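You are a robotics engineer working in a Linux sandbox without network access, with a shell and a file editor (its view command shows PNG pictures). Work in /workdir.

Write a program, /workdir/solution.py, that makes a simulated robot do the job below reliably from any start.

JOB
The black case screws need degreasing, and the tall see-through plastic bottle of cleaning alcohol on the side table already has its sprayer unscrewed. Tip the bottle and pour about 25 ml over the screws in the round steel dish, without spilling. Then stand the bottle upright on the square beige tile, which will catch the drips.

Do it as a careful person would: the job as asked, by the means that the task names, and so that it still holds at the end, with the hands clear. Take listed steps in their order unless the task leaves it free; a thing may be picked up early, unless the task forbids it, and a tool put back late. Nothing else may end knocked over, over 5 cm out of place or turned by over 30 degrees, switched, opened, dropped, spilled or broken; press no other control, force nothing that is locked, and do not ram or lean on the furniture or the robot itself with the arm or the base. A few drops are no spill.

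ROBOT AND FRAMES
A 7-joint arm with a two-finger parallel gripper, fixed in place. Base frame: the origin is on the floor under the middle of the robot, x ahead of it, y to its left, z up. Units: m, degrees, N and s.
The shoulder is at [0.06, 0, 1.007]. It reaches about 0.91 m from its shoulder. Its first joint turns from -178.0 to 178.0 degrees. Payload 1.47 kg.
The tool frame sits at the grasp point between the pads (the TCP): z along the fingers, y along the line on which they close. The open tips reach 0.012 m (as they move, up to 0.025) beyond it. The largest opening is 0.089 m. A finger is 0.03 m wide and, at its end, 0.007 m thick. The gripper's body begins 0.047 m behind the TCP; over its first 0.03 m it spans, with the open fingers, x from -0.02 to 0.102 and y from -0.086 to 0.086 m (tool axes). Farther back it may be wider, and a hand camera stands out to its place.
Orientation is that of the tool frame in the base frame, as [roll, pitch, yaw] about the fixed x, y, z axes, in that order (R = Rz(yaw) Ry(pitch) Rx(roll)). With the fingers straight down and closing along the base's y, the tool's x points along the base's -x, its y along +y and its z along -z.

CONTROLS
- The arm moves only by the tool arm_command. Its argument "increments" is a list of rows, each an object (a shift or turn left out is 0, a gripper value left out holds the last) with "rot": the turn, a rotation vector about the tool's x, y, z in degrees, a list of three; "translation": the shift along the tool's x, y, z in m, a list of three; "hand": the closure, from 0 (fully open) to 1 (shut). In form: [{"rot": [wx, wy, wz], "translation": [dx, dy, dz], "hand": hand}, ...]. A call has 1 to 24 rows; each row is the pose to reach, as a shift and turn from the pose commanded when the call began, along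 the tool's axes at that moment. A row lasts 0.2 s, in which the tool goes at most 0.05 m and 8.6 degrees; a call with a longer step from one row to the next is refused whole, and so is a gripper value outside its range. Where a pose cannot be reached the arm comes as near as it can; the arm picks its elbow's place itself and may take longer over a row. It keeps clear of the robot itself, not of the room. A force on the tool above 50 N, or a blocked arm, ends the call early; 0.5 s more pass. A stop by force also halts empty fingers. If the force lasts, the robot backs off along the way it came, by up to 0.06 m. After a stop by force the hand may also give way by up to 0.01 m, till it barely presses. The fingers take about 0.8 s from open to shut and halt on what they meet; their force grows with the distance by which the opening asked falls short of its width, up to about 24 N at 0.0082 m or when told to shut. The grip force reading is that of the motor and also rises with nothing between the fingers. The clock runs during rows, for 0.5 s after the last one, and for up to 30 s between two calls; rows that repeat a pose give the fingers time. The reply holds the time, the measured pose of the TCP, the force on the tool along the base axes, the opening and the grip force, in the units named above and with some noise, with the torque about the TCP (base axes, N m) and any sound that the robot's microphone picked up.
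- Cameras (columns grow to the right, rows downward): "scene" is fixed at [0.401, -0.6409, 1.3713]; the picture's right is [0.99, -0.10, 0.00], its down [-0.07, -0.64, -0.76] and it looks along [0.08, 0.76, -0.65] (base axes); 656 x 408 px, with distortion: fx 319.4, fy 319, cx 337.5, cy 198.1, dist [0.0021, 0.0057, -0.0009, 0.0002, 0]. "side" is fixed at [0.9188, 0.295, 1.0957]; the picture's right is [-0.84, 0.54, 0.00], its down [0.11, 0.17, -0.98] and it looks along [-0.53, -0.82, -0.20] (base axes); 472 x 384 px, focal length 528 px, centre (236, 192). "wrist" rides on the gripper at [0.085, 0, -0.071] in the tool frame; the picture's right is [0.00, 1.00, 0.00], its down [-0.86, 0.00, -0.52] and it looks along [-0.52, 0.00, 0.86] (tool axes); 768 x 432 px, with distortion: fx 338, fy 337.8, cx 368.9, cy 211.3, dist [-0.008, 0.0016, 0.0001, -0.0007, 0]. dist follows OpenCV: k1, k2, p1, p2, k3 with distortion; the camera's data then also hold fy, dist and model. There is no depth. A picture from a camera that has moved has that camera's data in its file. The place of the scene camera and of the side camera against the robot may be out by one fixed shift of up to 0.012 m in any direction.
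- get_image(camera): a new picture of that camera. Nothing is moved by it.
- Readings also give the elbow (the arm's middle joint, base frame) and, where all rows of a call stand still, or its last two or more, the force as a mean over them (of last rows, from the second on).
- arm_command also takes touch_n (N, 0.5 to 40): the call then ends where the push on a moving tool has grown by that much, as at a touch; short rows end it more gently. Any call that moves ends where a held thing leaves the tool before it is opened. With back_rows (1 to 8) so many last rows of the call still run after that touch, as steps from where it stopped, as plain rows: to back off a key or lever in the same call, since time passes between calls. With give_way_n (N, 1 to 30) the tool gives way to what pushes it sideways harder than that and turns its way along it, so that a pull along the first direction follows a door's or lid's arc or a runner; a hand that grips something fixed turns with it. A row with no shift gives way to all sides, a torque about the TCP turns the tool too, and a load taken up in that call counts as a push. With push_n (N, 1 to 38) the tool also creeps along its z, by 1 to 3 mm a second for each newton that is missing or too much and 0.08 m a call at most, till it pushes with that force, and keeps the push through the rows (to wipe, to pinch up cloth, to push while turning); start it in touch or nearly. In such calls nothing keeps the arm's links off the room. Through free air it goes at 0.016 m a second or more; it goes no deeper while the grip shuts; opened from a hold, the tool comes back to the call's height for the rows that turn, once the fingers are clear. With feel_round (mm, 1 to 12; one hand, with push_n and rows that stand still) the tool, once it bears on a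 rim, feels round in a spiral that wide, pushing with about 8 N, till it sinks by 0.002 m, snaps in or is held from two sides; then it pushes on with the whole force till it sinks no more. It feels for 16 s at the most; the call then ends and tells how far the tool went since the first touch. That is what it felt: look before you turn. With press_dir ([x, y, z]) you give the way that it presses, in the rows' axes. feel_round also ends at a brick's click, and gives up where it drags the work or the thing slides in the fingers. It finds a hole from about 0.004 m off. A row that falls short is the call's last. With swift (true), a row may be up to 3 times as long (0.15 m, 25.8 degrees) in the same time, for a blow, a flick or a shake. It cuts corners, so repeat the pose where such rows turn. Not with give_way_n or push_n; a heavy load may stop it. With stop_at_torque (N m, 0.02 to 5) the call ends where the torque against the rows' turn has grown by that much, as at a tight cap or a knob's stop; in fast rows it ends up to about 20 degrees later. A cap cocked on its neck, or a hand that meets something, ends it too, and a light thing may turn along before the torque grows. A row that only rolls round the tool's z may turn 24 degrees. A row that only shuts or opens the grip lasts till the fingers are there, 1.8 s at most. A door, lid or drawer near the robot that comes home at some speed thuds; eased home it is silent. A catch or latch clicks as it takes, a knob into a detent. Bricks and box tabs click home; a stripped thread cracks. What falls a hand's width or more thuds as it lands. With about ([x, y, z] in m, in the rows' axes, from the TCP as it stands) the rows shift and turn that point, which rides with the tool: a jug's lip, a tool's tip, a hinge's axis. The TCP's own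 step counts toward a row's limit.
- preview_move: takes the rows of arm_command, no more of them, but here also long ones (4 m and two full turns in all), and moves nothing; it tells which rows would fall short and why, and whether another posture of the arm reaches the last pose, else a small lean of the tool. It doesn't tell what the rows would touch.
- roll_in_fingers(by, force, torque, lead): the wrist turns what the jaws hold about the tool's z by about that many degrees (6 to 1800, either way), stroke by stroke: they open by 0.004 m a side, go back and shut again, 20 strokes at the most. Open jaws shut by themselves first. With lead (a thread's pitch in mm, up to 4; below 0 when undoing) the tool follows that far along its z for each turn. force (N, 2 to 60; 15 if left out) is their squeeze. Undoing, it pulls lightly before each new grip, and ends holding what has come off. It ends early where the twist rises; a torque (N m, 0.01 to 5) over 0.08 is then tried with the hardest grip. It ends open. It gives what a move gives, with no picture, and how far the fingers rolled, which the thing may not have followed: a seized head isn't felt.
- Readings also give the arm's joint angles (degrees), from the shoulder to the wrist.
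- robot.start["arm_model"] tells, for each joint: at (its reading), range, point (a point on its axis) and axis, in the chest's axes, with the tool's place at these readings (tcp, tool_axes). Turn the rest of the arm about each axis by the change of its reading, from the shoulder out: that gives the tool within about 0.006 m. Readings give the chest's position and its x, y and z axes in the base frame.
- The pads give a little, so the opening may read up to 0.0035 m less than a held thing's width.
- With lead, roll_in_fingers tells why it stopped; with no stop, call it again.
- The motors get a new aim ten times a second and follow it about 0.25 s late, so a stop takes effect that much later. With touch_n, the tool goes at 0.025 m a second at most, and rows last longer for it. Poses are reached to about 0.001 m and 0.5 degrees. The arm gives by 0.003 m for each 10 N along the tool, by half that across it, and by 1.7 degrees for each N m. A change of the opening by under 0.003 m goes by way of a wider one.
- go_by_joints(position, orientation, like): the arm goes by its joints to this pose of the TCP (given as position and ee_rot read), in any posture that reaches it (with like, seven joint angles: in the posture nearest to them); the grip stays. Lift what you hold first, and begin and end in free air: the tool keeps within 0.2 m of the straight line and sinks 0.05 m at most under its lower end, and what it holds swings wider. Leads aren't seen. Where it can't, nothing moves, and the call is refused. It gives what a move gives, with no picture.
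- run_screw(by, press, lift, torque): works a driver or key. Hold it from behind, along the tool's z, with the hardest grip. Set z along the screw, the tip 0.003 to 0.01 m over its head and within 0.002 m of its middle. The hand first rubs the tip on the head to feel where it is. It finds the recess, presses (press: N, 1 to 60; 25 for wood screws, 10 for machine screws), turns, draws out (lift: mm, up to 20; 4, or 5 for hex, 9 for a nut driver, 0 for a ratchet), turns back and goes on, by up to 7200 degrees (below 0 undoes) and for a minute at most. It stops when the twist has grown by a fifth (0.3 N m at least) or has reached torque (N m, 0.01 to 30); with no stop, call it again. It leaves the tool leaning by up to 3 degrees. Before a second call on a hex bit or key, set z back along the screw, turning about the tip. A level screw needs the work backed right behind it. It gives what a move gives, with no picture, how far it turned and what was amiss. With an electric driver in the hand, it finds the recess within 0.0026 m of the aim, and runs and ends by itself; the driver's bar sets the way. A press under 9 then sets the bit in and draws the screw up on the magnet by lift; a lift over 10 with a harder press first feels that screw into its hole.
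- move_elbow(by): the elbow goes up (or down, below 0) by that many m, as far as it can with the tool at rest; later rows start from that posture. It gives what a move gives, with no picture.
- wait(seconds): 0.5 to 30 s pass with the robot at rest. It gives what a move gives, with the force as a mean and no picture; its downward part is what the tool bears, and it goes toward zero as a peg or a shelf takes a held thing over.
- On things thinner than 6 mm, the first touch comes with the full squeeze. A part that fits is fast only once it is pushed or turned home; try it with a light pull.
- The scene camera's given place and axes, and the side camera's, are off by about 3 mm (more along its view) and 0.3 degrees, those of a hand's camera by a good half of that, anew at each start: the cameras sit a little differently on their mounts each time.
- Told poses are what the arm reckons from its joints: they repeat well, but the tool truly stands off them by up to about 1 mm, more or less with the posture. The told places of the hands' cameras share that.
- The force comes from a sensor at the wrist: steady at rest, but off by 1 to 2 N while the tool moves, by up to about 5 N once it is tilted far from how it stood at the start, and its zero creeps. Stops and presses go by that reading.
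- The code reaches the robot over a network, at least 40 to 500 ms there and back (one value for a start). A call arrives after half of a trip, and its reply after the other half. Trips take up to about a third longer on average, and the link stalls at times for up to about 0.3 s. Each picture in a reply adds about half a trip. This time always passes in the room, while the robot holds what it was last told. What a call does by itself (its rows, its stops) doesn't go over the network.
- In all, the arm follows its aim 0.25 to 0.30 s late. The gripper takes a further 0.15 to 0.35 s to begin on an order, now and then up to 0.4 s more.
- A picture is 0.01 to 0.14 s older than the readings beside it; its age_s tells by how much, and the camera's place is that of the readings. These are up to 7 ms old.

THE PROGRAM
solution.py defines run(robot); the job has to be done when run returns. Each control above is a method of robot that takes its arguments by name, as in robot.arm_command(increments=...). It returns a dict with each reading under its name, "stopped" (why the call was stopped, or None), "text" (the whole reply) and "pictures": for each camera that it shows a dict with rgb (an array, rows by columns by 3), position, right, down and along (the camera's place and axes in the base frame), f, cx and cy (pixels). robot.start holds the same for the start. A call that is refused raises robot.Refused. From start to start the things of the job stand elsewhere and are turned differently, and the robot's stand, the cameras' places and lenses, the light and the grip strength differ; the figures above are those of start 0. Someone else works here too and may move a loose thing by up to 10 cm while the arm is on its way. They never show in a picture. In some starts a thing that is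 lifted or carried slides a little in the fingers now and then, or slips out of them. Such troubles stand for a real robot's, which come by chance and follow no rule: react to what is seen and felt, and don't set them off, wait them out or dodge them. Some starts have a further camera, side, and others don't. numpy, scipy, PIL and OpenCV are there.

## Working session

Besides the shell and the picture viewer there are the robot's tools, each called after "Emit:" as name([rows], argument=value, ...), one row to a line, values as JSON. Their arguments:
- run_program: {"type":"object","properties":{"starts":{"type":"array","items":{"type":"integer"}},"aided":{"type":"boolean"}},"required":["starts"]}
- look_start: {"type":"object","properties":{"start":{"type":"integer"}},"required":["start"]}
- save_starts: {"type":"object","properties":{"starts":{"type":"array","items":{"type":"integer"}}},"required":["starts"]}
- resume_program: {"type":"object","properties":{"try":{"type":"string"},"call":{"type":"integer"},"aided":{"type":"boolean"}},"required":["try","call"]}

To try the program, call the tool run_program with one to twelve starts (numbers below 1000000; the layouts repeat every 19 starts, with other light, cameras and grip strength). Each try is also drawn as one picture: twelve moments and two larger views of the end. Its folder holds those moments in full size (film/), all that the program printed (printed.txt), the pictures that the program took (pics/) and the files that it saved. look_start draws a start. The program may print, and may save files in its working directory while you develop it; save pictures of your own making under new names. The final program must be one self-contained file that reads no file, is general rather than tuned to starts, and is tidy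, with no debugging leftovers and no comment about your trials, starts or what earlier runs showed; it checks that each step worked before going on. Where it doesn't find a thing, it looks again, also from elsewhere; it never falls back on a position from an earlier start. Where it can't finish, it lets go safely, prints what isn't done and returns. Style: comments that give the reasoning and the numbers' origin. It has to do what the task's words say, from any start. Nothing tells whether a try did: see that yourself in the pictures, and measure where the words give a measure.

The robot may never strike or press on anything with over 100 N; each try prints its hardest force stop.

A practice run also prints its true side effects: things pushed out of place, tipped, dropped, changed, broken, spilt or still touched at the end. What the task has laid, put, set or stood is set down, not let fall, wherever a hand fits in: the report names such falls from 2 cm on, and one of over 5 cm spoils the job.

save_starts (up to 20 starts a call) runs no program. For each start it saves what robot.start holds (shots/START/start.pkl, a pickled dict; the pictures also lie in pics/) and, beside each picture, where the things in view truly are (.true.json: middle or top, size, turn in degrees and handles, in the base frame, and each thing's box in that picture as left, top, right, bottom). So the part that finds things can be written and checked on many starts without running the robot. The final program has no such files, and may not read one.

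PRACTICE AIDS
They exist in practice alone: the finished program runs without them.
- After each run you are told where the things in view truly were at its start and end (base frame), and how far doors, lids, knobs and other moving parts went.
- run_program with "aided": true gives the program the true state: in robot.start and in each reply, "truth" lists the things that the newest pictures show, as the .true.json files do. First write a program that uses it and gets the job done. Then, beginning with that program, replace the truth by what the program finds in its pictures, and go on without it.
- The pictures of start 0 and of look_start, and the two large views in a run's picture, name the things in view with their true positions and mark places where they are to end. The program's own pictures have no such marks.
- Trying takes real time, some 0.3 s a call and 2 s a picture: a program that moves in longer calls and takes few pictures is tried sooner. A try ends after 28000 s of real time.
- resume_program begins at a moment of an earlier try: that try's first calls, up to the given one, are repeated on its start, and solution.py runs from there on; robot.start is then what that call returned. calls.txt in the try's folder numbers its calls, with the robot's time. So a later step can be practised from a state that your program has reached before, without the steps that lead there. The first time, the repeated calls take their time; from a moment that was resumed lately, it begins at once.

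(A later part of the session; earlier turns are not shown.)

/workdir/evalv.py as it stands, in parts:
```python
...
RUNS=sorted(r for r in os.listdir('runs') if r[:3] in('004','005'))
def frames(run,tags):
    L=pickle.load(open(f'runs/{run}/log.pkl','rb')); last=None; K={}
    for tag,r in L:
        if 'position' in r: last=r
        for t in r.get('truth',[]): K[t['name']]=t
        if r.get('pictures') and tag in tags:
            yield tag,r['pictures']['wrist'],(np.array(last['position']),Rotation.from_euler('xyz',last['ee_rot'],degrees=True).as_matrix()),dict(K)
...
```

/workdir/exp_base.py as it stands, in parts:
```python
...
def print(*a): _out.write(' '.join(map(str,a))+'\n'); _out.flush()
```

View /tmp/m.png

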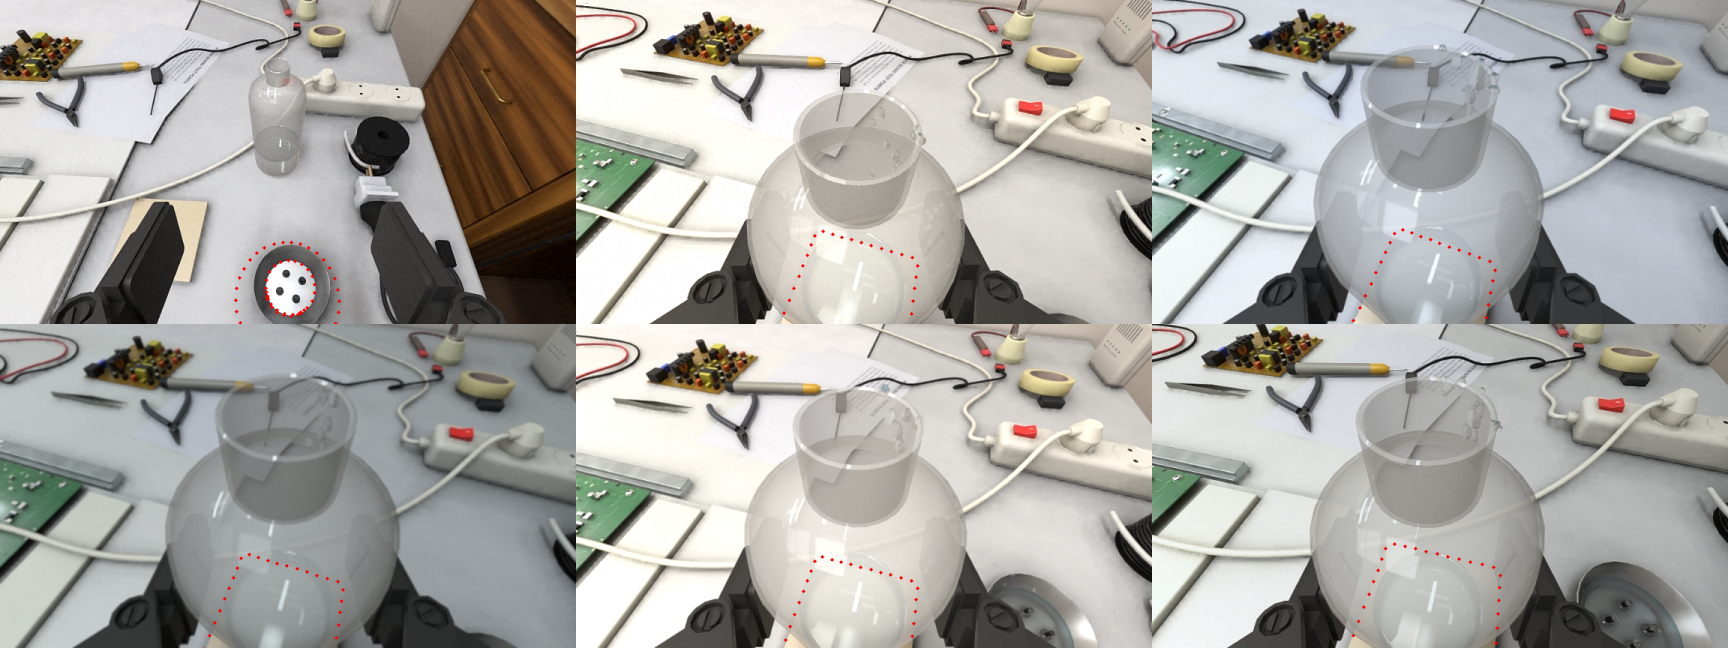

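```bash
cd /workdir && ls -la && cat head.py && cat vision.py
```

```text
total 96
drwxr-xr-x  6 agent agent  4096 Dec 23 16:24 .
drwxr-xr-x 22 root  root   4096 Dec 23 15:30 ..
-rw-r--r--  1 agent agent  1957 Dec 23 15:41 common.py
-rw-r--r--  1 agent agent  1408 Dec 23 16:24 evalv.py
-rw-r--r--  1 agent agent  1040 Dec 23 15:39 exp1.py
-rw-r--r--  1 agent agent  2143 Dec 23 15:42 exp2.py
-rw-r--r--  1 agent agent  3436 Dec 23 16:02 exp3.py
-rw-r--r--  1 agent agent  3425 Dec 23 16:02 exp_base.py
-rw-r--r--  1 agent agent  2737 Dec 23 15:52 fitprof.py
-rw-r--r--  1 agent agent  1213 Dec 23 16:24 head.py
-rw-r--r--  1 agent agent  1974 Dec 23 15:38 kin.py
-rw-r--r--  1 agent agent   589 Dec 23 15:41 mont.py
drwxr-xr-x  2 agent agent  4096 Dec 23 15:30 pics
drwxr-xr-x 17 agent agent  4096 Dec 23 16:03 runs
drwxr-xr-x 22 agent agent  4096 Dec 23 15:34 shots
-rw-r--r--  1 agent agent   873 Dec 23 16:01 slips.py
-rw-r--r--  1 agent agent  6861 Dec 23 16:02 solution.py
drwxr-xr-x  3 agent agent  4096 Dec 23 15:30 start0
-rw-r--r--  1 agent agent   606 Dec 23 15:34 summ.py
-rw-r--r--  1 agent agent 14609 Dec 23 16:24 vision.py
import cv2
import numpy as np
from scipy.ndimage import map_coordinates
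from scipy.optimize import least_squares
from scipy.spatial.transform import Rotation

UP = np.array([0.0, 0.0, 1.0])

# Sizes of the things, in metres, measured from pictures of them. Places are never assumed.
TABLE_Z = 0.78
TILE_SIDE, TILE_THICK = 0.100, 0.008
DISH_RIM_R, DISH_RIM_H = 0.0415, 0.025
DISH_FLOOR_R, DISH_FLOOR_H = 0.027, 0.004
BOTTLE_H, BODY_R, BORE_R = 0.170, 0.033, 0.032
NECK_R, NECK_BORE_R, NECK_FOOT = 0.0125, 0.0113, 0.152
# Corners of the body's outline as (radius, height), from the foot up to the neck.
BODY_PROFILE = np.array([[0.032, 0.0], [BODY_R, 0.004], [BODY_R, 0.129], [0.0303, 0.140],
                         [NECK_R, NECK_FOOT]])


def unit(v):
    return v / np.linalg.norm(v, axis=-1, keepdims=True)


def turn(axis, degrees):
    return Rotation.from_rotvec(np.radians(degrees) * unit(np.asarray(axis, float))).as_matrix()


def grid(*axes):
    """All combinations of the values given for each parameter, one to a row."""
    return np.stack(np.meshgrid(*axes, indexing="ij"), -1).reshape(-1, len(axes))


def span(half, step):
    n = int(round(half / step))
    return np.arange(-n, n + 1) * step


# ---------------------------------------------------------------------------------------------
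# Seeing. A milky bottle and a mirror-like dish have no colour of their own, so each thing is found
# by its edges: its known outline is projected for many poses, and the best match is refined.
# An outline is a pair of arrays: points in space, and the tangents of the edge at those points.
# ---------------------------------------------------------------------------------------------

class View:
    """One picture with its camera. With `tool` (position, axes) it works in the tool's frame."""

    def __init__(self, picture, tool=None):
        self.origin = np.array(picture["position"], float)
        self.axes = np.array([picture["right"], picture["down"], picture["along"]], float)
        if tool is not None:
            self.origin = tool[1].T @ (self.origin - tool[0])
            self.axes = self.axes @ tool[1]
        self.focal = np.array([picture["f"], picture.get("fy", picture["f"])])
        self.centre = np.array([picture["cx"], picture["cy"]])
        self.dist = picture.get("dist", np.zeros(5))
        # Logarithms make contrasts independent of exposure and colour cast.
        self.log = np.log(np.asarray(picture["rgb"], np.float32) + 20)
        self.size = np.array(self.log.shape[1::-1])
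        self.fields = {}

    def project(self, points):
        """Pixels of the points, and whether they lie in the picture."""
        local = (points - self.origin) @ self.axes.T
        depth = np.maximum(local[..., 2], 1e-3)
        x, y = local[..., 0] / depth, local[..., 1] / depth
        k1, k2, p1, p2, k3 = self.dist
        r2 = np.minimum(x * x + y * y, 4.0)  # the lens model holds only within the field of view
        gain = 1 + r2 * (k1 + r2 * (k2 + r2 * k3))
        pixels = np.stack([x * gain + 2 * p1 * x * y + p2 * (r2 + 2 * x * x),
                           y * gain + 2 * p2 * x * y + p1 * (r2 + 2 * y * y)], -1)
        pixels = pixels * self.focal + self.centre
        return pixels, ((pixels > 1) & (pixels < self.size - 2)).all(-1) & (local[..., 2] > 0.01)

    def normals(self, points, tangents):
        """Unit vectors across the edge, in the picture."""
        across = np.cross(tangents, points - self.origin) @ self.axes[:2].T
        return across / (np.linalg.norm(across, axis=-1, keepdims=True) + 1e-12)

    def sample(self, image, pixels):
        return map_coordinates(image, [pixels[..., 1], pixels[..., 0]], order=1, mode="nearest")

    def colours(self, points):
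        """Log colours at those of the points that are in the picture."""
        pixels, seen = self.project(points)
        u, v = np.rint(pixels[seen]).astype(int).T
        return self.log[v, u]

    def edge_field(self, blur):
        """Edge direction as a doubled angle, so that light-dark and dark-light count alike. Its
        length saturates just above the grain, so faint edges count as much as strong ones."""
        if blur not in self.fields:
            gy, gx = np.gradient(cv2.GaussianBlur(self.log, (0, 0), blur), axis=(0, 1))
            xx, yy, xy = (gx * gx).sum(2), (gy * gy).sum(2), (gx * gy).sum(2)
            floor = max(3 * np.percentile(xx + yy, 30), 3e-5 / blur ** 2)
            self.fields[blur] = np.dstack([xx - yy, 2 * xy]) / (xx + yy + floor)[..., None]
        return self.fields[blur]

    def match(self, outline, blur):
        """For each pose, the share of the outline that lies along edges of the picture. Parts out
        of view are excused as long as 60 % of it is in view."""
        points, tangents = outline
        pixels, seen = self.project(points)
        u, v = np.moveaxis(np.rint(np.clip(pixels, 0, self.size - 1)).astype(int), -1, 0)
        field = self.edge_field(blur)[v, u]
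        nx, ny = np.moveaxis(self.normals(points, tangents), -1, 0)
        along = np.maximum(field[..., 0] * (nx * nx - ny * ny) + field[..., 1] * 2 * nx * ny, 0)
        return (along ** 3 * seen).sum(-1) / np.maximum(seen.sum(-1), 0.6 * seen.shape[-1])

    def scores(self, model, poses, blur):
        chunks = np.array_split(poses, len(poses) // 2000 + 1)
        return np.concatenate([self.match(model(c, self.origin), blur) for c in chunks])

    def snap(self, model, pose, slack, reaches=(5, 3, 2)):
        """Refines a pose: finds the nearest edge across each point of the outline, within
        `reaches` pixels, and fits the pose to these. `slack` is how far each parameter may go.
        Returns the pose and the share of the outline that lies on an edge to within a pixel."""
        smooth = cv2.GaussianBlur(self.log, (0, 0), 0.8)
        start, pose = np.array(pose, float), np.array(pose, float)
        for reach in reaches:
            points, tangents = (a[0] for a in model(pose[None], self.origin))
            pixels, seen = self.project(points)
            if seen.sum() < 12:
                return pose, 0.0
            across = self.normals(points, tangents)
            steps = span(reach + 0.5, 0.25)
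            probes = pixels[:, None] + steps[:, None] * across[:, None]
            slope = sum(np.gradient(self.sample(smooth[..., c], probes), axis=1) ** 2
                        for c in range(3))
            slope = cv2.GaussianBlur(slope, (5, 1), 0) * np.exp(-(steps / reach) ** 2)
            best = slope.argmax(1)
            found = probes[np.arange(len(best)), best]
            use = seen & (best > 0) & (best < len(steps) - 1)

            def misfit(p):
                now = self.project(model(p[None], self.origin)[0][0])[0]
                return np.r_[((now - found) * across).sum(1)[use], (p - start) / slack]

            pose = least_squares(misfit, pose, loss="cauchy", f_scale=0.7, x_scale=slack).x
        return pose, float(self.match(model(pose[None], self.origin), 1.0)[0])


def circle(centres, radius, count):
    angle = np.linspace(0, 2 * np.pi, count, endpoint=False)
    spokes = np.stack([np.cos(angle), np.sin(angle), 0 * angle], -1)
    points = centres[:, None] + radius * spokes
    return points, np.broadcast_to(np.cross(UP, spokes), points.shape)


def joined(*outlines):
    return tuple(np.concatenate(parts, 1) for parts in zip(*outlines))


def tile_outline(poses, eye):
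    """Poses: x, y, z of the middle of the underside, and the turn in radians."""
    angle = poses[:, 3, None] + np.repeat(np.arange(4), 10) * np.pi / 2
    out = np.stack([np.cos(angle), np.sin(angle), 0 * angle], -1)
    along = np.cross(UP, out)
    share = np.tile(np.linspace(-0.44, 0.44, 10), 4)[:, None]
    return poses[:, None, :3] + TILE_THICK * UP + TILE_SIDE * (out / 2 + share * along), along


def dish_outline(poses, eye):
    """Poses: x, y, z of the middle of the underside. The edges are the rim and the floor."""
    return joined(circle(poses + DISH_RIM_H * UP, DISH_RIM_R, 40),
                  circle(poses + DISH_FLOOR_H * UP, DISH_FLOOR_R, 24))


def bottle_edges(feet, axes, eye, sides):
    """The edges that the bottle shows to `eye`: silhouette, mouth and foot of the neck. Angles
    round the bottle count from the side that faces the eye."""
    height = ((eye - feet) * axes).sum(-1, keepdims=True)
    toward = eye - feet - height * axes
    away = np.maximum(np.linalg.norm(toward, axis=-1, keepdims=True), 1e-4)
    e1, e3 = (toward / away)[:, None], axes[:, None]
    e2 = np.cross(e3, e1)

    def at(radius, z, angle):
        radius, z, angle, _ = (a[..., None] for a in np.broadcast_arrays(radius, z, angle, away))
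        spoke = np.cos(angle) * e1 + np.sin(angle) * e2
        return feet[:, None] + radius * spoke + z * e3, np.cross(e3, spoke)

    def flanks(radius, heights):
        angle = np.arccos(np.minimum(radius / away, 1)) * np.repeat([-1, 1], len(heights))
        points = at(radius, np.tile(heights, 2), angle)[0]
        return points, np.broadcast_to(e3, points.shape)

    def all_round(count):
        return (np.arange(count) + 0.5) * 2 * np.pi / count

    # Round the body the silhouette runs along the lowest corner whose upper face is seen.
    r, z = BODY_PROFILE.T
    angle = all_round(32)
    faces_eye = ((away * np.cos(angle))[..., None] - r[:-1]
                 > (np.diff(r) / np.diff(z) * (height - z[:-1]))[:, None])
    corner = np.where(faces_eye.any(-1), faces_eye.argmax(-1), len(r) - 2)
    parts = [at(r[corner], z[corner], angle), at(NECK_R, BOTTLE_H, all_round(20)),
             at(NECK_R, NECK_FOOT, np.linspace(-1.1, 1.1, 8)),
             flanks(NECK_R, np.linspace(0.156, 0.166, 3))]
    if sides:
        parts.append(flanks(BODY_R, np.linspace(0.012, 0.122, 16)))
    else:
        parts.append(at(NECK_BORE_R, BOTTLE_H, all_round(16)))
    return joined(*parts)


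def bottle_outline(poses, eye):
    """Poses: x, y, z of the foot of the standing bottle."""
    return bottle_edges(poses, np.broadcast_to(UP, poses.shape), eye, True)


def held_axis(lean):
    """The bottle's axis in the tool frame. The flat pads keep it square to the tool's y, so the
    lean about y (radians, towards the wrist) is its only freedom to turn."""
    return np.stack([np.cos(lean), 0 * lean, -np.sin(lean)], -1)


def held_outline(poses, eye):
    """Poses, in the tool frame: x, y, z of the middle of the mouth, and the lean."""
    axes = held_axis(poses[:, 3])
    return bottle_edges(poses[:, :3] - BOTTLE_H * axes, axes, eye, False)


def peaks(poses, scores, count, apart):
    """The best poses that lie at least `apart` from each other."""
    chosen, scores = [], scores.copy()
    while len(chosen) < count and scores.max() > 0:
        chosen.append(poses[scores.argmax()])
        scores[np.linalg.norm(poses[:, :3] - chosen[-1][:3], axis=1) < apart] = 0
    return chosen


def table_patch(view, middle, radius, step):
    """Places on the table within `radius` of `middle` that the view shows."""
    offsets = grid(span(radius, step), span(radius, step), [0.0])
    places = np.r_[middle[:2], TABLE_Z] + offsets[np.linalg.norm(offsets, axis=1) <= radius]
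    return places[view.project(places)[1] | view.project(places + 0.08 * UP)[1]]


def ring_colours(view, centre, radii):
    return view.colours(np.vstack([circle(centre[None], r, 48)[0][0] for r in radii]))


def looks_like_tile(view, pose):
    """Evenly beige: yellower than the table round it, and about as light."""
    top = pose[:3] + TILE_THICK * UP
    inside = ring_colours(view, top, [0.015, 0.03, 0.042])
    around = ring_colours(view, top, [0.078, 0.088])
    if min(len(inside), len(around)) < 40:
        return False
    around = around[around.mean(1) >= np.median(around.mean(1))]
    red, green, blue = np.median(inside, 0) - np.median(around, 0)
    return 0.04 < red - blue < 0.6 and red > green - 0.03 and abs(green) < 0.35


def looks_like_dish(view, pose):
    """Black screws on a lighter floor; a black reel or a roll of tape has no such mix."""
    floor = ring_colours(view, pose + 0.006 * UP, np.arange(0.003, 0.024, 0.002)).mean(1)
    if len(floor) < 150:
        return False
    dark = floor < np.percentile(floor, 70) - 0.45
    return 0.03 < dark.mean() < 0.5


def best_fit(view, model, candidates, slack, plausible=lambda view, pose: True):
    fits = [view.snap(model, pose, slack) for pose in candidates]
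    return max((f for f in fits if plausible(view, f[0])), key=lambda f: f[1], default=(None, 0.0))


def search_step(view, middle):
    """A grid step of about four pixels at that place, within sensible bounds."""
    distance = np.linalg.norm(np.r_[middle[:2], TABLE_Z] - view.origin)
    return float(np.clip(4 * distance / view.focal[0], 0.002, 0.005))


# The cameras sit a few millimetres off their told places, so the fits may shift that much in height.
PLACE_SLACK = np.array([0.01, 0.01, 0.002])


def find_tile(view, middle, radius):
    places = table_patch(view, middle, radius, 0.008)
    if not len(places):
        return None, 0.0
    # Yellowish patches of the tile's size name the candidates, their edges decide.
    yellow = np.clip(view.log[..., 0] - view.log[..., 2], -0.5, 0.5)
    light = view.log[..., 1]

    def ring(image, r):
        return view.sample(image, view.project(circle(places + TILE_THICK * UP, r, 12)[0])[0])

    gain = np.median(ring(yellow, 0.035), 1) - np.median(ring(yellow, 0.08), 1)
    gain = gain + 0.5 * (ring(yellow, 0.04).mean(1) - ring(yellow, 0.065).mean(1))
    gain *= np.median(ring(light, 0.035), 1) > np.percentile(ring(light, 0.08), 70, axis=1) - 0.35
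    near = grid(span(0.024, 0.003), span(0.024, 0.003), [0.0], np.radians(np.arange(0, 90, 5)))
    candidates = []
    for place in peaks(places, gain, 6, 0.05):
        poses = np.r_[place, 0] + near
        candidates.append(poses[view.scores(tile_outline, poses, 1.5).argmax()])
    return best_fit(view, tile_outline, candidates, np.r_[PLACE_SLACK, 0.1], looks_like_tile)


def find_dish(view, middle, radius):
    places = table_patch(view, middle, radius, search_step(view, middle))
    if not len(places):
        return None, 0.0
    candidates = peaks(places, view.scores(dish_outline, places, 2.0), 6, 0.012)
    return best_fit(view, dish_outline, candidates, PLACE_SLACK, looks_like_dish)


def find_bottle(view, middle, radius, floor=TABLE_Z):
    places = table_patch(view, middle, radius, 0.7 * search_step(view, middle))
    if not len(places):
        return None, 0.0
    places[:, 2] = floor
    candidates = peaks(places, view.scores(bottle_outline, places, 2.0), 6, 0.008)
    return best_fit(view, bottle_outline, candidates, PLACE_SLACK)


HELD_SLACK = np.array([0.003, 0.003, 0.003, 0.05])


def find_held(view, guess, wide):
    """The bottle's pose in the hand, near `guess` or, if `wide`, anywhere it can have slid to."""
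    if wide:
        slide, out, lean = grid(np.arange(-0.006, 0.056, 0.0015), span(0.012, 0.0015) + 0.004,
                                np.radians(np.arange(-9, 28, 3))).T
        # It turns about the pads, which lie at the TCP.
        axis, was = held_axis(guess[3] + lean), held_axis(guess[3])
        forward = np.cross(axis, [0, 1, 0])
        above, ahead = guess[:3] @ was, guess[:3] @ np.cross(was, [0, 1, 0])
        mouth = (above - slide)[:, None] * axis + (ahead + out)[:, None] * forward
        poses = np.c_[mouth + [0, guess[1], 0], guess[3] + lean]
    else:
        poses = guess + grid(span(0.006, 0.001), span(0.006, 0.001), span(0.006, 0.001), [0.0])
    candidates = peaks(poses, view.scores(held_outline, poses, 2.5), 5 if wide else 3, 0.002)
    fits = [view.snap(held_outline, pose, HELD_SLACK, (7, 4, 2, 2)) for pose in candidates]
    return max(fits, key=lambda f: f[1], default=(guess, 0.0))
```

```bash
cd /workdir && cat exp_base.py && cat exp3.py && cat evalv.py && cat common.py
```

```text
import numpy as np, cv2, pickle, json
from scipy.spatial.transform import Rotation as Rot
from scipy.optimize import least_squares
np.set_printoptions(precision=4,suppress=True,linewidth=200)
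UP=np.array([0,0,1.])
def rot(axis,deg): return Rot.from_rotvec(np.radians(deg)*np.array(axis,float)/np.linalg.norm(axis)).as_matrix()
def level(az,pitch): return rot(UP,az)@rot([0,1,0],pitch)@np.array([[0,0,1.],[0,-1,0],[1,0,0]])
def hd(az): return np.array([np.cos(np.radians(az)),np.sin(np.radians(az)),0])
class Arm:
    def __init__(s,robot):
        s.robot=robot; st=robot.start; s.last=st; s.sync(); s.log=[]; s.hand=0
        if 'arm_model' in st:
            m=st['arm_model']; s.at=np.array(m['at']); s.rng=np.array(m['range']); s.pt=np.array(m['point']); s.ax=np.array(m['axis']); s.tcp=np.array(m['tcp']); s.R0=np.array(m['tool_axes']).T; s.ch=np.array(st['chest position'])
    def meas(s,r=None):
        r=r or s.last
        return np.array(r['position']),Rot.from_euler('xyz',r['ee_rot'],degrees=True).as_matrix()
    def sync(s): s.p,s.R=s.meas()
    def fk(s,q):
        R=np.eye(3); t=np.zeros(3)
        for i in range(7):
            Ri=rot(s.ax[i],q[i]-s.at[i]); t=R@(s.pt[i]-Ri@s.pt[i])+t; R=R@Ri
        return R@s.tcp+t+s.ch,R@s.R0
    def ik(s,p,R,q0):
        def f(q):
            a,b=s.fk(q); return np.r_[(a-p)*1000,Rot.from_matrix(b@R.T).as_rotvec()*300,(q-q0)*0.003]
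        r=least_squares(f,np.clip(q0,s.rng[:,0]+1,s.rng[:,1]-1),bounds=(s.rng[:,0],s.rng[:,1])); return r.x,np.linalg.norm(r.fun[:6])
    def note(s,tag,r):
        s.last=r; s.log.append((tag,r))
        print(tag,'t',r['t'],r['position'],r['ee_rot'],'F',r['wrist_force'],'M',r['moment'],'w',r['gripper_width'],r['gripper_force'],r.get('joint angles'),r['stopped'] or '',list(r.get('pictures',{})))
    def follow(s,poses,tag='',**kw):
        for i in range(0,len(poses),24):
            ch=poses[i:i+24]
            rows=[{'translation':(s.R.T@(p-s.p)).tolist(),'rot':Rot.from_matrix(s.R.T@R).as_rotvec(degrees=True).tolist(),'hand':s.hand} for p,R in ch]
            r=s.robot.arm_command(increments=rows,**kw); s.note(tag,r)
            if r['stopped']: print(r['text']); s.sync(); return r
            s.p,s.R=ch[-1]
        return r
    def move(s,p,R=None,v=0.03,w=6,tag='move',about=np.zeros(3),**kw):
        R=s.R if R is None else R; p=np.array(p,float)
        rv=Rot.from_matrix(R@s.R.T).as_rotvec()
        n=int(max(1,np.ceil(np.linalg.norm(p-s.p)/v),np.ceil(np.degrees(np.linalg.norm(rv))/w)))
        a0=s.p+s.R@about; a1=p+R@about
        out=[]
        for f in np.arange(1,n+1)/n:
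            Rf=Rot.from_rotvec(rv*f).as_matrix()@s.R; out.append((a0+(a1-a0)*f-Rf@about,Rf))
        return s.follow(out,tag,**kw)
    def grip(s,h): s.hand=h; return s.follow([(s.p,s.R)]*2,'grip')
    def joints(s,p,R,like):
        r=s.robot.go_by_joints(position=list(map(float,p)),orientation=Rot.from_matrix(R).as_euler('xyz',degrees=True).tolist(),like=list(map(float,like))); s.note('joints',r); s.sync(); return r
    def look(s,cam='wrist',tag='look'):
        r=s.robot.get_image(camera=cam); s.log.append((tag,r)); return r
    def wait(s,t,tag='wait'): r=s.robot.wait(seconds=t); s.note(tag,r); return r
    def save(s): pickle.dump(s.log,open('log.pkl','wb'))
def things(r): return {t['name']:t for t in r.get('truth',[])}
_out=open('notes.txt','w')
def print(*a): _out.write(' '.join(map(str,a))+'\n'); _out.flush()
def run(robot):
    A=Arm(robot)
    try: go(A,robot)
    finally: A.save()
def go(A,robot):
    sh=np.array([.06,0,0]); K={}
    rs=np.random.default_rng(int(abs(robot.start['position'][0])*1e4))
    def upd(r,tag):
        for n,t in things(r).items():
            if n in('spray bottle','screw dish','ceramic tile'):
                c=np.array(t['centre'])
                if n in K and np.linalg.norm(c-K[n])>0.004 and not(n=='spray bottle' and A.hand): print('## MOVED',tag,n,K[n],c)
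                K[n]=c
                if n=='spray bottle' and A.hand:
                    p,R=A.meas(); print('## inhand',tag,(R.T@(c-p)*1000).round(1),t['tilt'],A.last['gripper_width'])
    def look(tag,cam='wrist'): r=A.look(cam,tag); upd(r,tag); return r
    azof=lambda p: np.degrees(np.arctan2(p[1],p[0]-.06))
    upd(robot.start,'start')
    a0=azof(A.p); r0=np.hypot(A.p[0]-.06,A.p[1]); z0=A.p[2]; n=int(abs(a0)/5)+4
    A.follow([(sh+(r0+(.42-r0)*f)*hd(a0*(1-f))+(z0+(1.13-z0)*f)*UP,A.R) for f in np.arange(1,n+1)/n],'arc')
    p=sh+0.45*hd(0)+1.12*UP; R=level(-25,30)
    q,e=A.ik(p,R,np.array([0,0,0,130,0,-10,0.])); A.joints(p,R,q); look('front')
    azt=azof(K['ceramic tile'])
    p=sh+0.45*hd(azt)+1.10*UP; R=level(azt-10,30)
    q,e=A.ik(p,R,np.array([azt,0,0,130,0,-10,0.])); A.joints(p,R,q); look('survey')
    b=K['spray bottle']; az=azof(b); u=hd(az); b0=np.r_[b[:2],0]
    A.move(b0-0.19*u+1.0*UP,level(az,25)); look('far')
    for back,z,tag in((.13,.93,'mid'),(.075,.88,'near'),(.003,.875,'at')):
        b=K['spray bottle']; az=azof(b); u=hd(az); b0=np.r_[b[:2],0]
        A.move(b0-back*u+z*UP,level(az,20),v=0.02); look(tag)
    A.grip(1); look('gripped'); R0=A.R.copy(); m=R0.T@(b0+0.95*UP-A.p); bx=A.meas()[1].T@UP; pg=A.p.copy()
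    home=A.p+0.05*UP; A.move(home,v=0.01); A.wait(2); look('level')
    def pose(th):
        d=K['screw dish']; f=min(1,th/70); f=f*f*(3-2*f)
        yaw=(azof(d)-az)-50; dirn=hd(az-58+yaw); Ry=rot(UP,yaw*(f-1)); a=np.cross(UP,dirn)
        R=Ry@rot(a,th)@rot(UP,yaw)@R0
        lip=np.r_[d[:2],0.845]-0.012*dirn
        lip[2]=max(0.845,0.83+0.17*np.cos(np.radians(th))+0.02*np.sin(np.radians(th)))
        mouth=lip-0.0125*(Ry@rot(a,th)@dirn)
        p=mouth-R@m; p[:2]=home[:2]+f*(p[:2]-home[:2]); return p,R
    tilt=lambda: np.degrees(np.arccos((A.meas()[1]@bx)[2]))
    th=rs.uniform(92,93.6)
    for k in range(2):
        A.follow([pose(x) for x in np.linspace(0,70,25)[1:]],'tilt'); look('t70')
        A.follow([pose(x) for x in np.linspace(70,87,13)[1:]],'tilt'); look('t87')
        A.follow([pose(x) for x in np.linspace(87,th,9)[1:]],'tilt'); look('pour'); t1=tilt()
        A.wait(3); look('pour'); A.wait(3); look('pour'); print('## POUR',th,t1,tilt())
        A.follow([pose(x) for x in np.linspace(th,70,13)[1:]],'back'); A.wait(1); look('t70b')
        A.follow([pose(x) for x in np.linspace(70,0,25)[1:]],'back'); A.wait(2); look('level')
        if k==0: A.wait(3); look('level')
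        th+=rs.uniform(.4,1.2)
    t=K['ceramic tile']; azt=azof(t); Rt=rot(UP,azt-az)@R0; ut=hd(azt); t0=np.r_[t[:2],0]
    A.move(t0-0.10*ut+0.09*hd(azt-90)+0.95*UP,Rt,v=0.02,w=3); look('tile')
    t=K['ceramic tile']; t0=np.r_[t[:2],0]
    A.move(t0-0.003*ut+0.925*UP,v=0.02); look('above')
    A.move(t0-0.003*ut+0.875*UP,v=0.004,touch_n=2.5,tag='## down'); A.grip(0); look('released')
    A.move(A.p-0.07*ut+0.005*UP,v=0.015); A.move(t0-0.12*ut+0.96*UP,level(azt,25)); look('end')
import sys,time,os
from common import *
exec(open('head.py').read()+open('vision.py').read())
np.set_printoptions(precision=1,suppress=True,linewidth=200)
RUNS=sorted(r for r in os.listdir('runs') if r[:3] in('004','005'))
def frames(run,tags):
    L=pickle.load(open(f'runs/{run}/log.pkl','rb')); last=None; K={}
    for tag,r in L:
        if 'position' in r: last=r
        for t in r.get('truth',[]): K[t['name']]=t
        if r.get('pictures') and tag in tags:
            yield tag,r['pictures']['wrist'],(np.array(last['position']),Rotation.from_euler('xyz',last['ee_rot'],degrees=True).as_matrix()),dict(K)
if __name__=='__main__':
    name,fn,tags,rad={'tile':('ceramic tile',find_tile,['front','survey','far','mid','level','tile'],.5),'dish':('screw dish',find_dish,['front','survey','far','mid','t70','t87','t70b'],.3),'bottle':('spray bottle',find_bottle,['front','survey','far','mid','near','end'],.3)}[sys.argv[1]]
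    for tag in tags:
        out=[]; T=[]
        for run in RUNS:
            for _,p,tool,K in frames(run,[tag]):
                c=np.array(K[name]['centre']); t0=time.time(); pose,s=fn(View(p),c+[.0217,.0113,0],rad if tag in('front','survey','far') else .13); T.append(time.time()-t0)
                e=np.linalg.norm(pose[:2]-c[:2])*1000 if pose is not None else -1
                out.append(f'{s:.2f}/{e:.0f}'); break
        print(tag,f'{np.mean(T):.1f}s',' '.join(out))
import pickle,json,glob,numpy as np,cv2
def start(s): return pickle.load(open(f'shots/{s}/start.pkl','rb'))
def truth(s):
    th={}
    for f in glob.glob(f'shots/{s}/pics/*.true.json'):
        for t in json.load(open(f))['things']: th[t['name']]=t
    return th
def ray(p,u,v):
    K=np.array([[p['f'],0,p['cx']],[0,p.get('fy',p['f']),p['cy']],[0,0,1.]])
    x,y=cv2.undistortPoints(np.array([[[u,v]]],float),K,np.array(p.get('dist',np.zeros(5)),float))[0,0]
    return x*np.array(p['right'])+y*np.array(p['down'])+np.array(p['along'])
def onz(p,u,v,z):
    d=ray(p,u,v); o=np.array(p['position']); return o+d*(z-o[2])/d[2]
def toroom(s):
    t=truth(s); b=np.array(t['spray bottle']['centre'][:2]); a=np.radians(90-t['spray bottle']['yaw'])
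    R=np.array([[np.cos(a),-np.sin(a)],[np.sin(a),np.cos(a)]])
    return lambda p: R@(np.array(p[:2])-b)
def proj(p,X):
    X=np.asarray(X,float)-p['position']; z=X@p['along']; x=X@p['right']/z; y=X@p['down']/z
    k1,k2,p1,p2,k3=p.get('dist',np.zeros(5)); r=x*x+y*y; g=1+r*(k1+r*(k2+r*k3))
    return np.stack([p['cx']+p['f']*(x*g+2*p1*x*y+p2*(r+2*x*x)),p['cy']+p.get('fy',p['f'])*(y*g+p1*(r+2*y*y)+2*p2*x*y)],-1)
def circ(c,r,z,n=60):
    a=np.linspace(0,2*np.pi,n,endpoint=False); return np.c_[c[0]+r*np.cos(a),c[1]+r*np.sin(a),np.full(n,z)]
def zoom(p,box,s,curves,gain=None):
    l,t,r,b=box; im=p['rgb'][t:b,l:r].astype(np.float32)
    if gain: im=np.clip((im-np.median(im))*gain+140,0,255)
    im=cv2.resize(im.astype(np.uint8),None,fx=s,fy=s,interpolation=cv2.INTER_CUBIC)
    for X,col in curves:
        for u,v in proj(p,X): cv2.circle(im,(int(round((u-l+.5)*s-.5)),int(round((v-t+.5)*s-.5))),1,col,-1)
    return im
def show(ims,out='/tmp/m.png'):
    h=max(i.shape[0] for i in ims); cv2.imwrite(out,np.hstack([np.pad(i,((0,h-i.shape[0]),(0,0),(0,0))) for i in ims])[...,::-1])
def looks(run):
    L=pickle.load(open(f'runs/{run}/log.pkl','rb')); return [(tag,r) for tag,r in L if r.get('pictures')]
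```

```bash
cd /workdir && cat > t_held.py <<'EOF'
from evalv import *
def truth_held(K,tool):
    t=K['spray bottle']; return t
run=RUNS[0]
for tag,p,tool,K in frames(run,['gripped','t70','pour']):
    print(tag,K['spray bottle']); 
EOF
python3 t_held.py | cut -c1-600 | head -4; ls runs; ls runs/004_start4 runs/004_start4/pics | head -50; cat mont.py; cat slips.py
```

```text
gripped {'name': 'spray bottle', 'centre': [0.609, -0.423, 0.865], 'size': [0.067, 0.066, 0.17], 'yaw': 136.0, 'tilt': 0, 'foot_top_z': [0.78, 0.95]}
t70 {'name': 'spray bottle', 'centre': [0.61, -0.28, 0.878], 'size': [0.067, 0.066, 0.17], 'yaw': 98.0, 'tilt': 64, 'foot_top_z': [0.799, 0.956]}
pour {'name': 'spray bottle', 'centre': [0.613, -0.279, 0.858], 'size': [0.067, 0.066, 0.17], 'yaw': 112.0, 'tilt': 86, 'foot_top_z': [0.805, 0.91]}
pour {'name': 'spray bottle', 'centre': [0.613, -0.279, 0.858], 'size': [0.067, 0.066, 0.17], 'yaw': 112.0, 'tilt': 86, 'foot_top_z': [0.805, 0.91]}
002_start0
003_start0
004_start10
004_start4
004_start7
005_start1
005_start11
005_start12
005_start13
005_start2
005_start3
005_start5
005_start6
005_start8
005_start9
runs/004_start4:
calls.txt
film
film.png
log.pkl
pics
printed.txt
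solution.py

runs/004_start4/pics:
000_scene.json
000_scene.png
000_side.json
000_side.png
000_wrist.json
000_wrist.png
005_wrist.json
005_wrist.png
008_wrist.json
008_wrist.png
010_wrist.json
010_wrist.png
013_wrist.json
013_wrist.png
015_wrist.json
015_wrist.png
017_wrist.json
017_wrist.png
020_wrist.json
020_wrist.png
024_wrist.json
024_wrist.png
027_wrist.json
027_wrist.png
029_wrist.json
029_wrist.png
032_wrist.json
032_wrist.png
034_wrist.json
034_wrist.png
037_wrist.json
037_wrist.png
041_wrist.json
041_wrist.png
045_wrist.json
045_wrist.png
048_wrist.json
048_wrist.png
051_wrist.json
051_wrist.png
import sys
from PIL import Image,ImageDraw
def mont(files,cols,w,out='/tmp/m.png'):
    ims=[Image.open(f).convert('RGB') for f in files]
    h=int(w*9/16); rows=(len(ims)+cols-1)//cols
    W=Image.new('RGB',(w*cols,h*rows))
    for i,im in enumerate(ims):
        s=min(w/im.width,h/im.height); im=im.resize((int(im.width*s),int(im.height*s)),Image.BICUBIC)
        ImageDraw.Draw(im).text((3,3),'/'.join(files[i].split('/')[-3::2]),fill=(255,0,0))
        W.paste(im,((i%cols)*w,(i//cols)*h))
    W.save(out)
if __name__=='__main__': mont(sys.argv[3:],int(sys.argv[1]),int(sys.argv[2]))
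import sys
from kin import *
np.set_printoptions(precision=1,suppress=True,linewidth=200)
for run in sys.argv[1:]:
    s=int(run.split('start')[1]); f=toroom(s%19); L=pickle.load(open(f'runs/{run}/log.pkl','rb')); last=None; out=[]; prev=None; ex=9
    for tag,r in L:
        if 'position' in r: last=r; ex=min(ex,f(r['elbow'])[0]) if r['t']>8 and f(r['elbow'])[1]<.62 else ex
        if r.get('pictures') and last['gripper_width']<.08:
            t=[t for t in r['truth'] if t['name']=='spray bottle']
            if not t: continue
            R=Rot.from_euler('xyz',last['ee_rot'],degrees=True).as_matrix(); c=R.T@(np.array(t[0]['centre'])-last['position'])*1000
            if prev is None or np.linalg.norm(c-prev)>2.5: out.append(f"{tag}@{last['t']:.0f} {c} tilt{t[0]['tilt']} w{last['gripper_width']}"); prev=c
    print(run,'elbow x',round(ex,2),' | '.join(out))
```

```bash
cd /workdir && cat > t_m.py <<'EOF'
from evalv import *
run=sys.argv[1]; tags=sys.argv[2].split(','); seen=set(); ims=[]
for tag,p,tool,K in frames(run,tags):
    if tag in seen: continue
    seen.add(tag); ims.append(p['rgb'])
while len(ims)%2: ims.append(ims[0]*0)
cv2.imwrite('/tmp/m.png',np.vstack([np.hstack(ims[i:i+2]) for i in range(0,len(ims),2)])[...,::-1])
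EOF
python3 t_m.py 005_start3 near,gripped,level,t70,pour,tile
```

```text
(no output)
```

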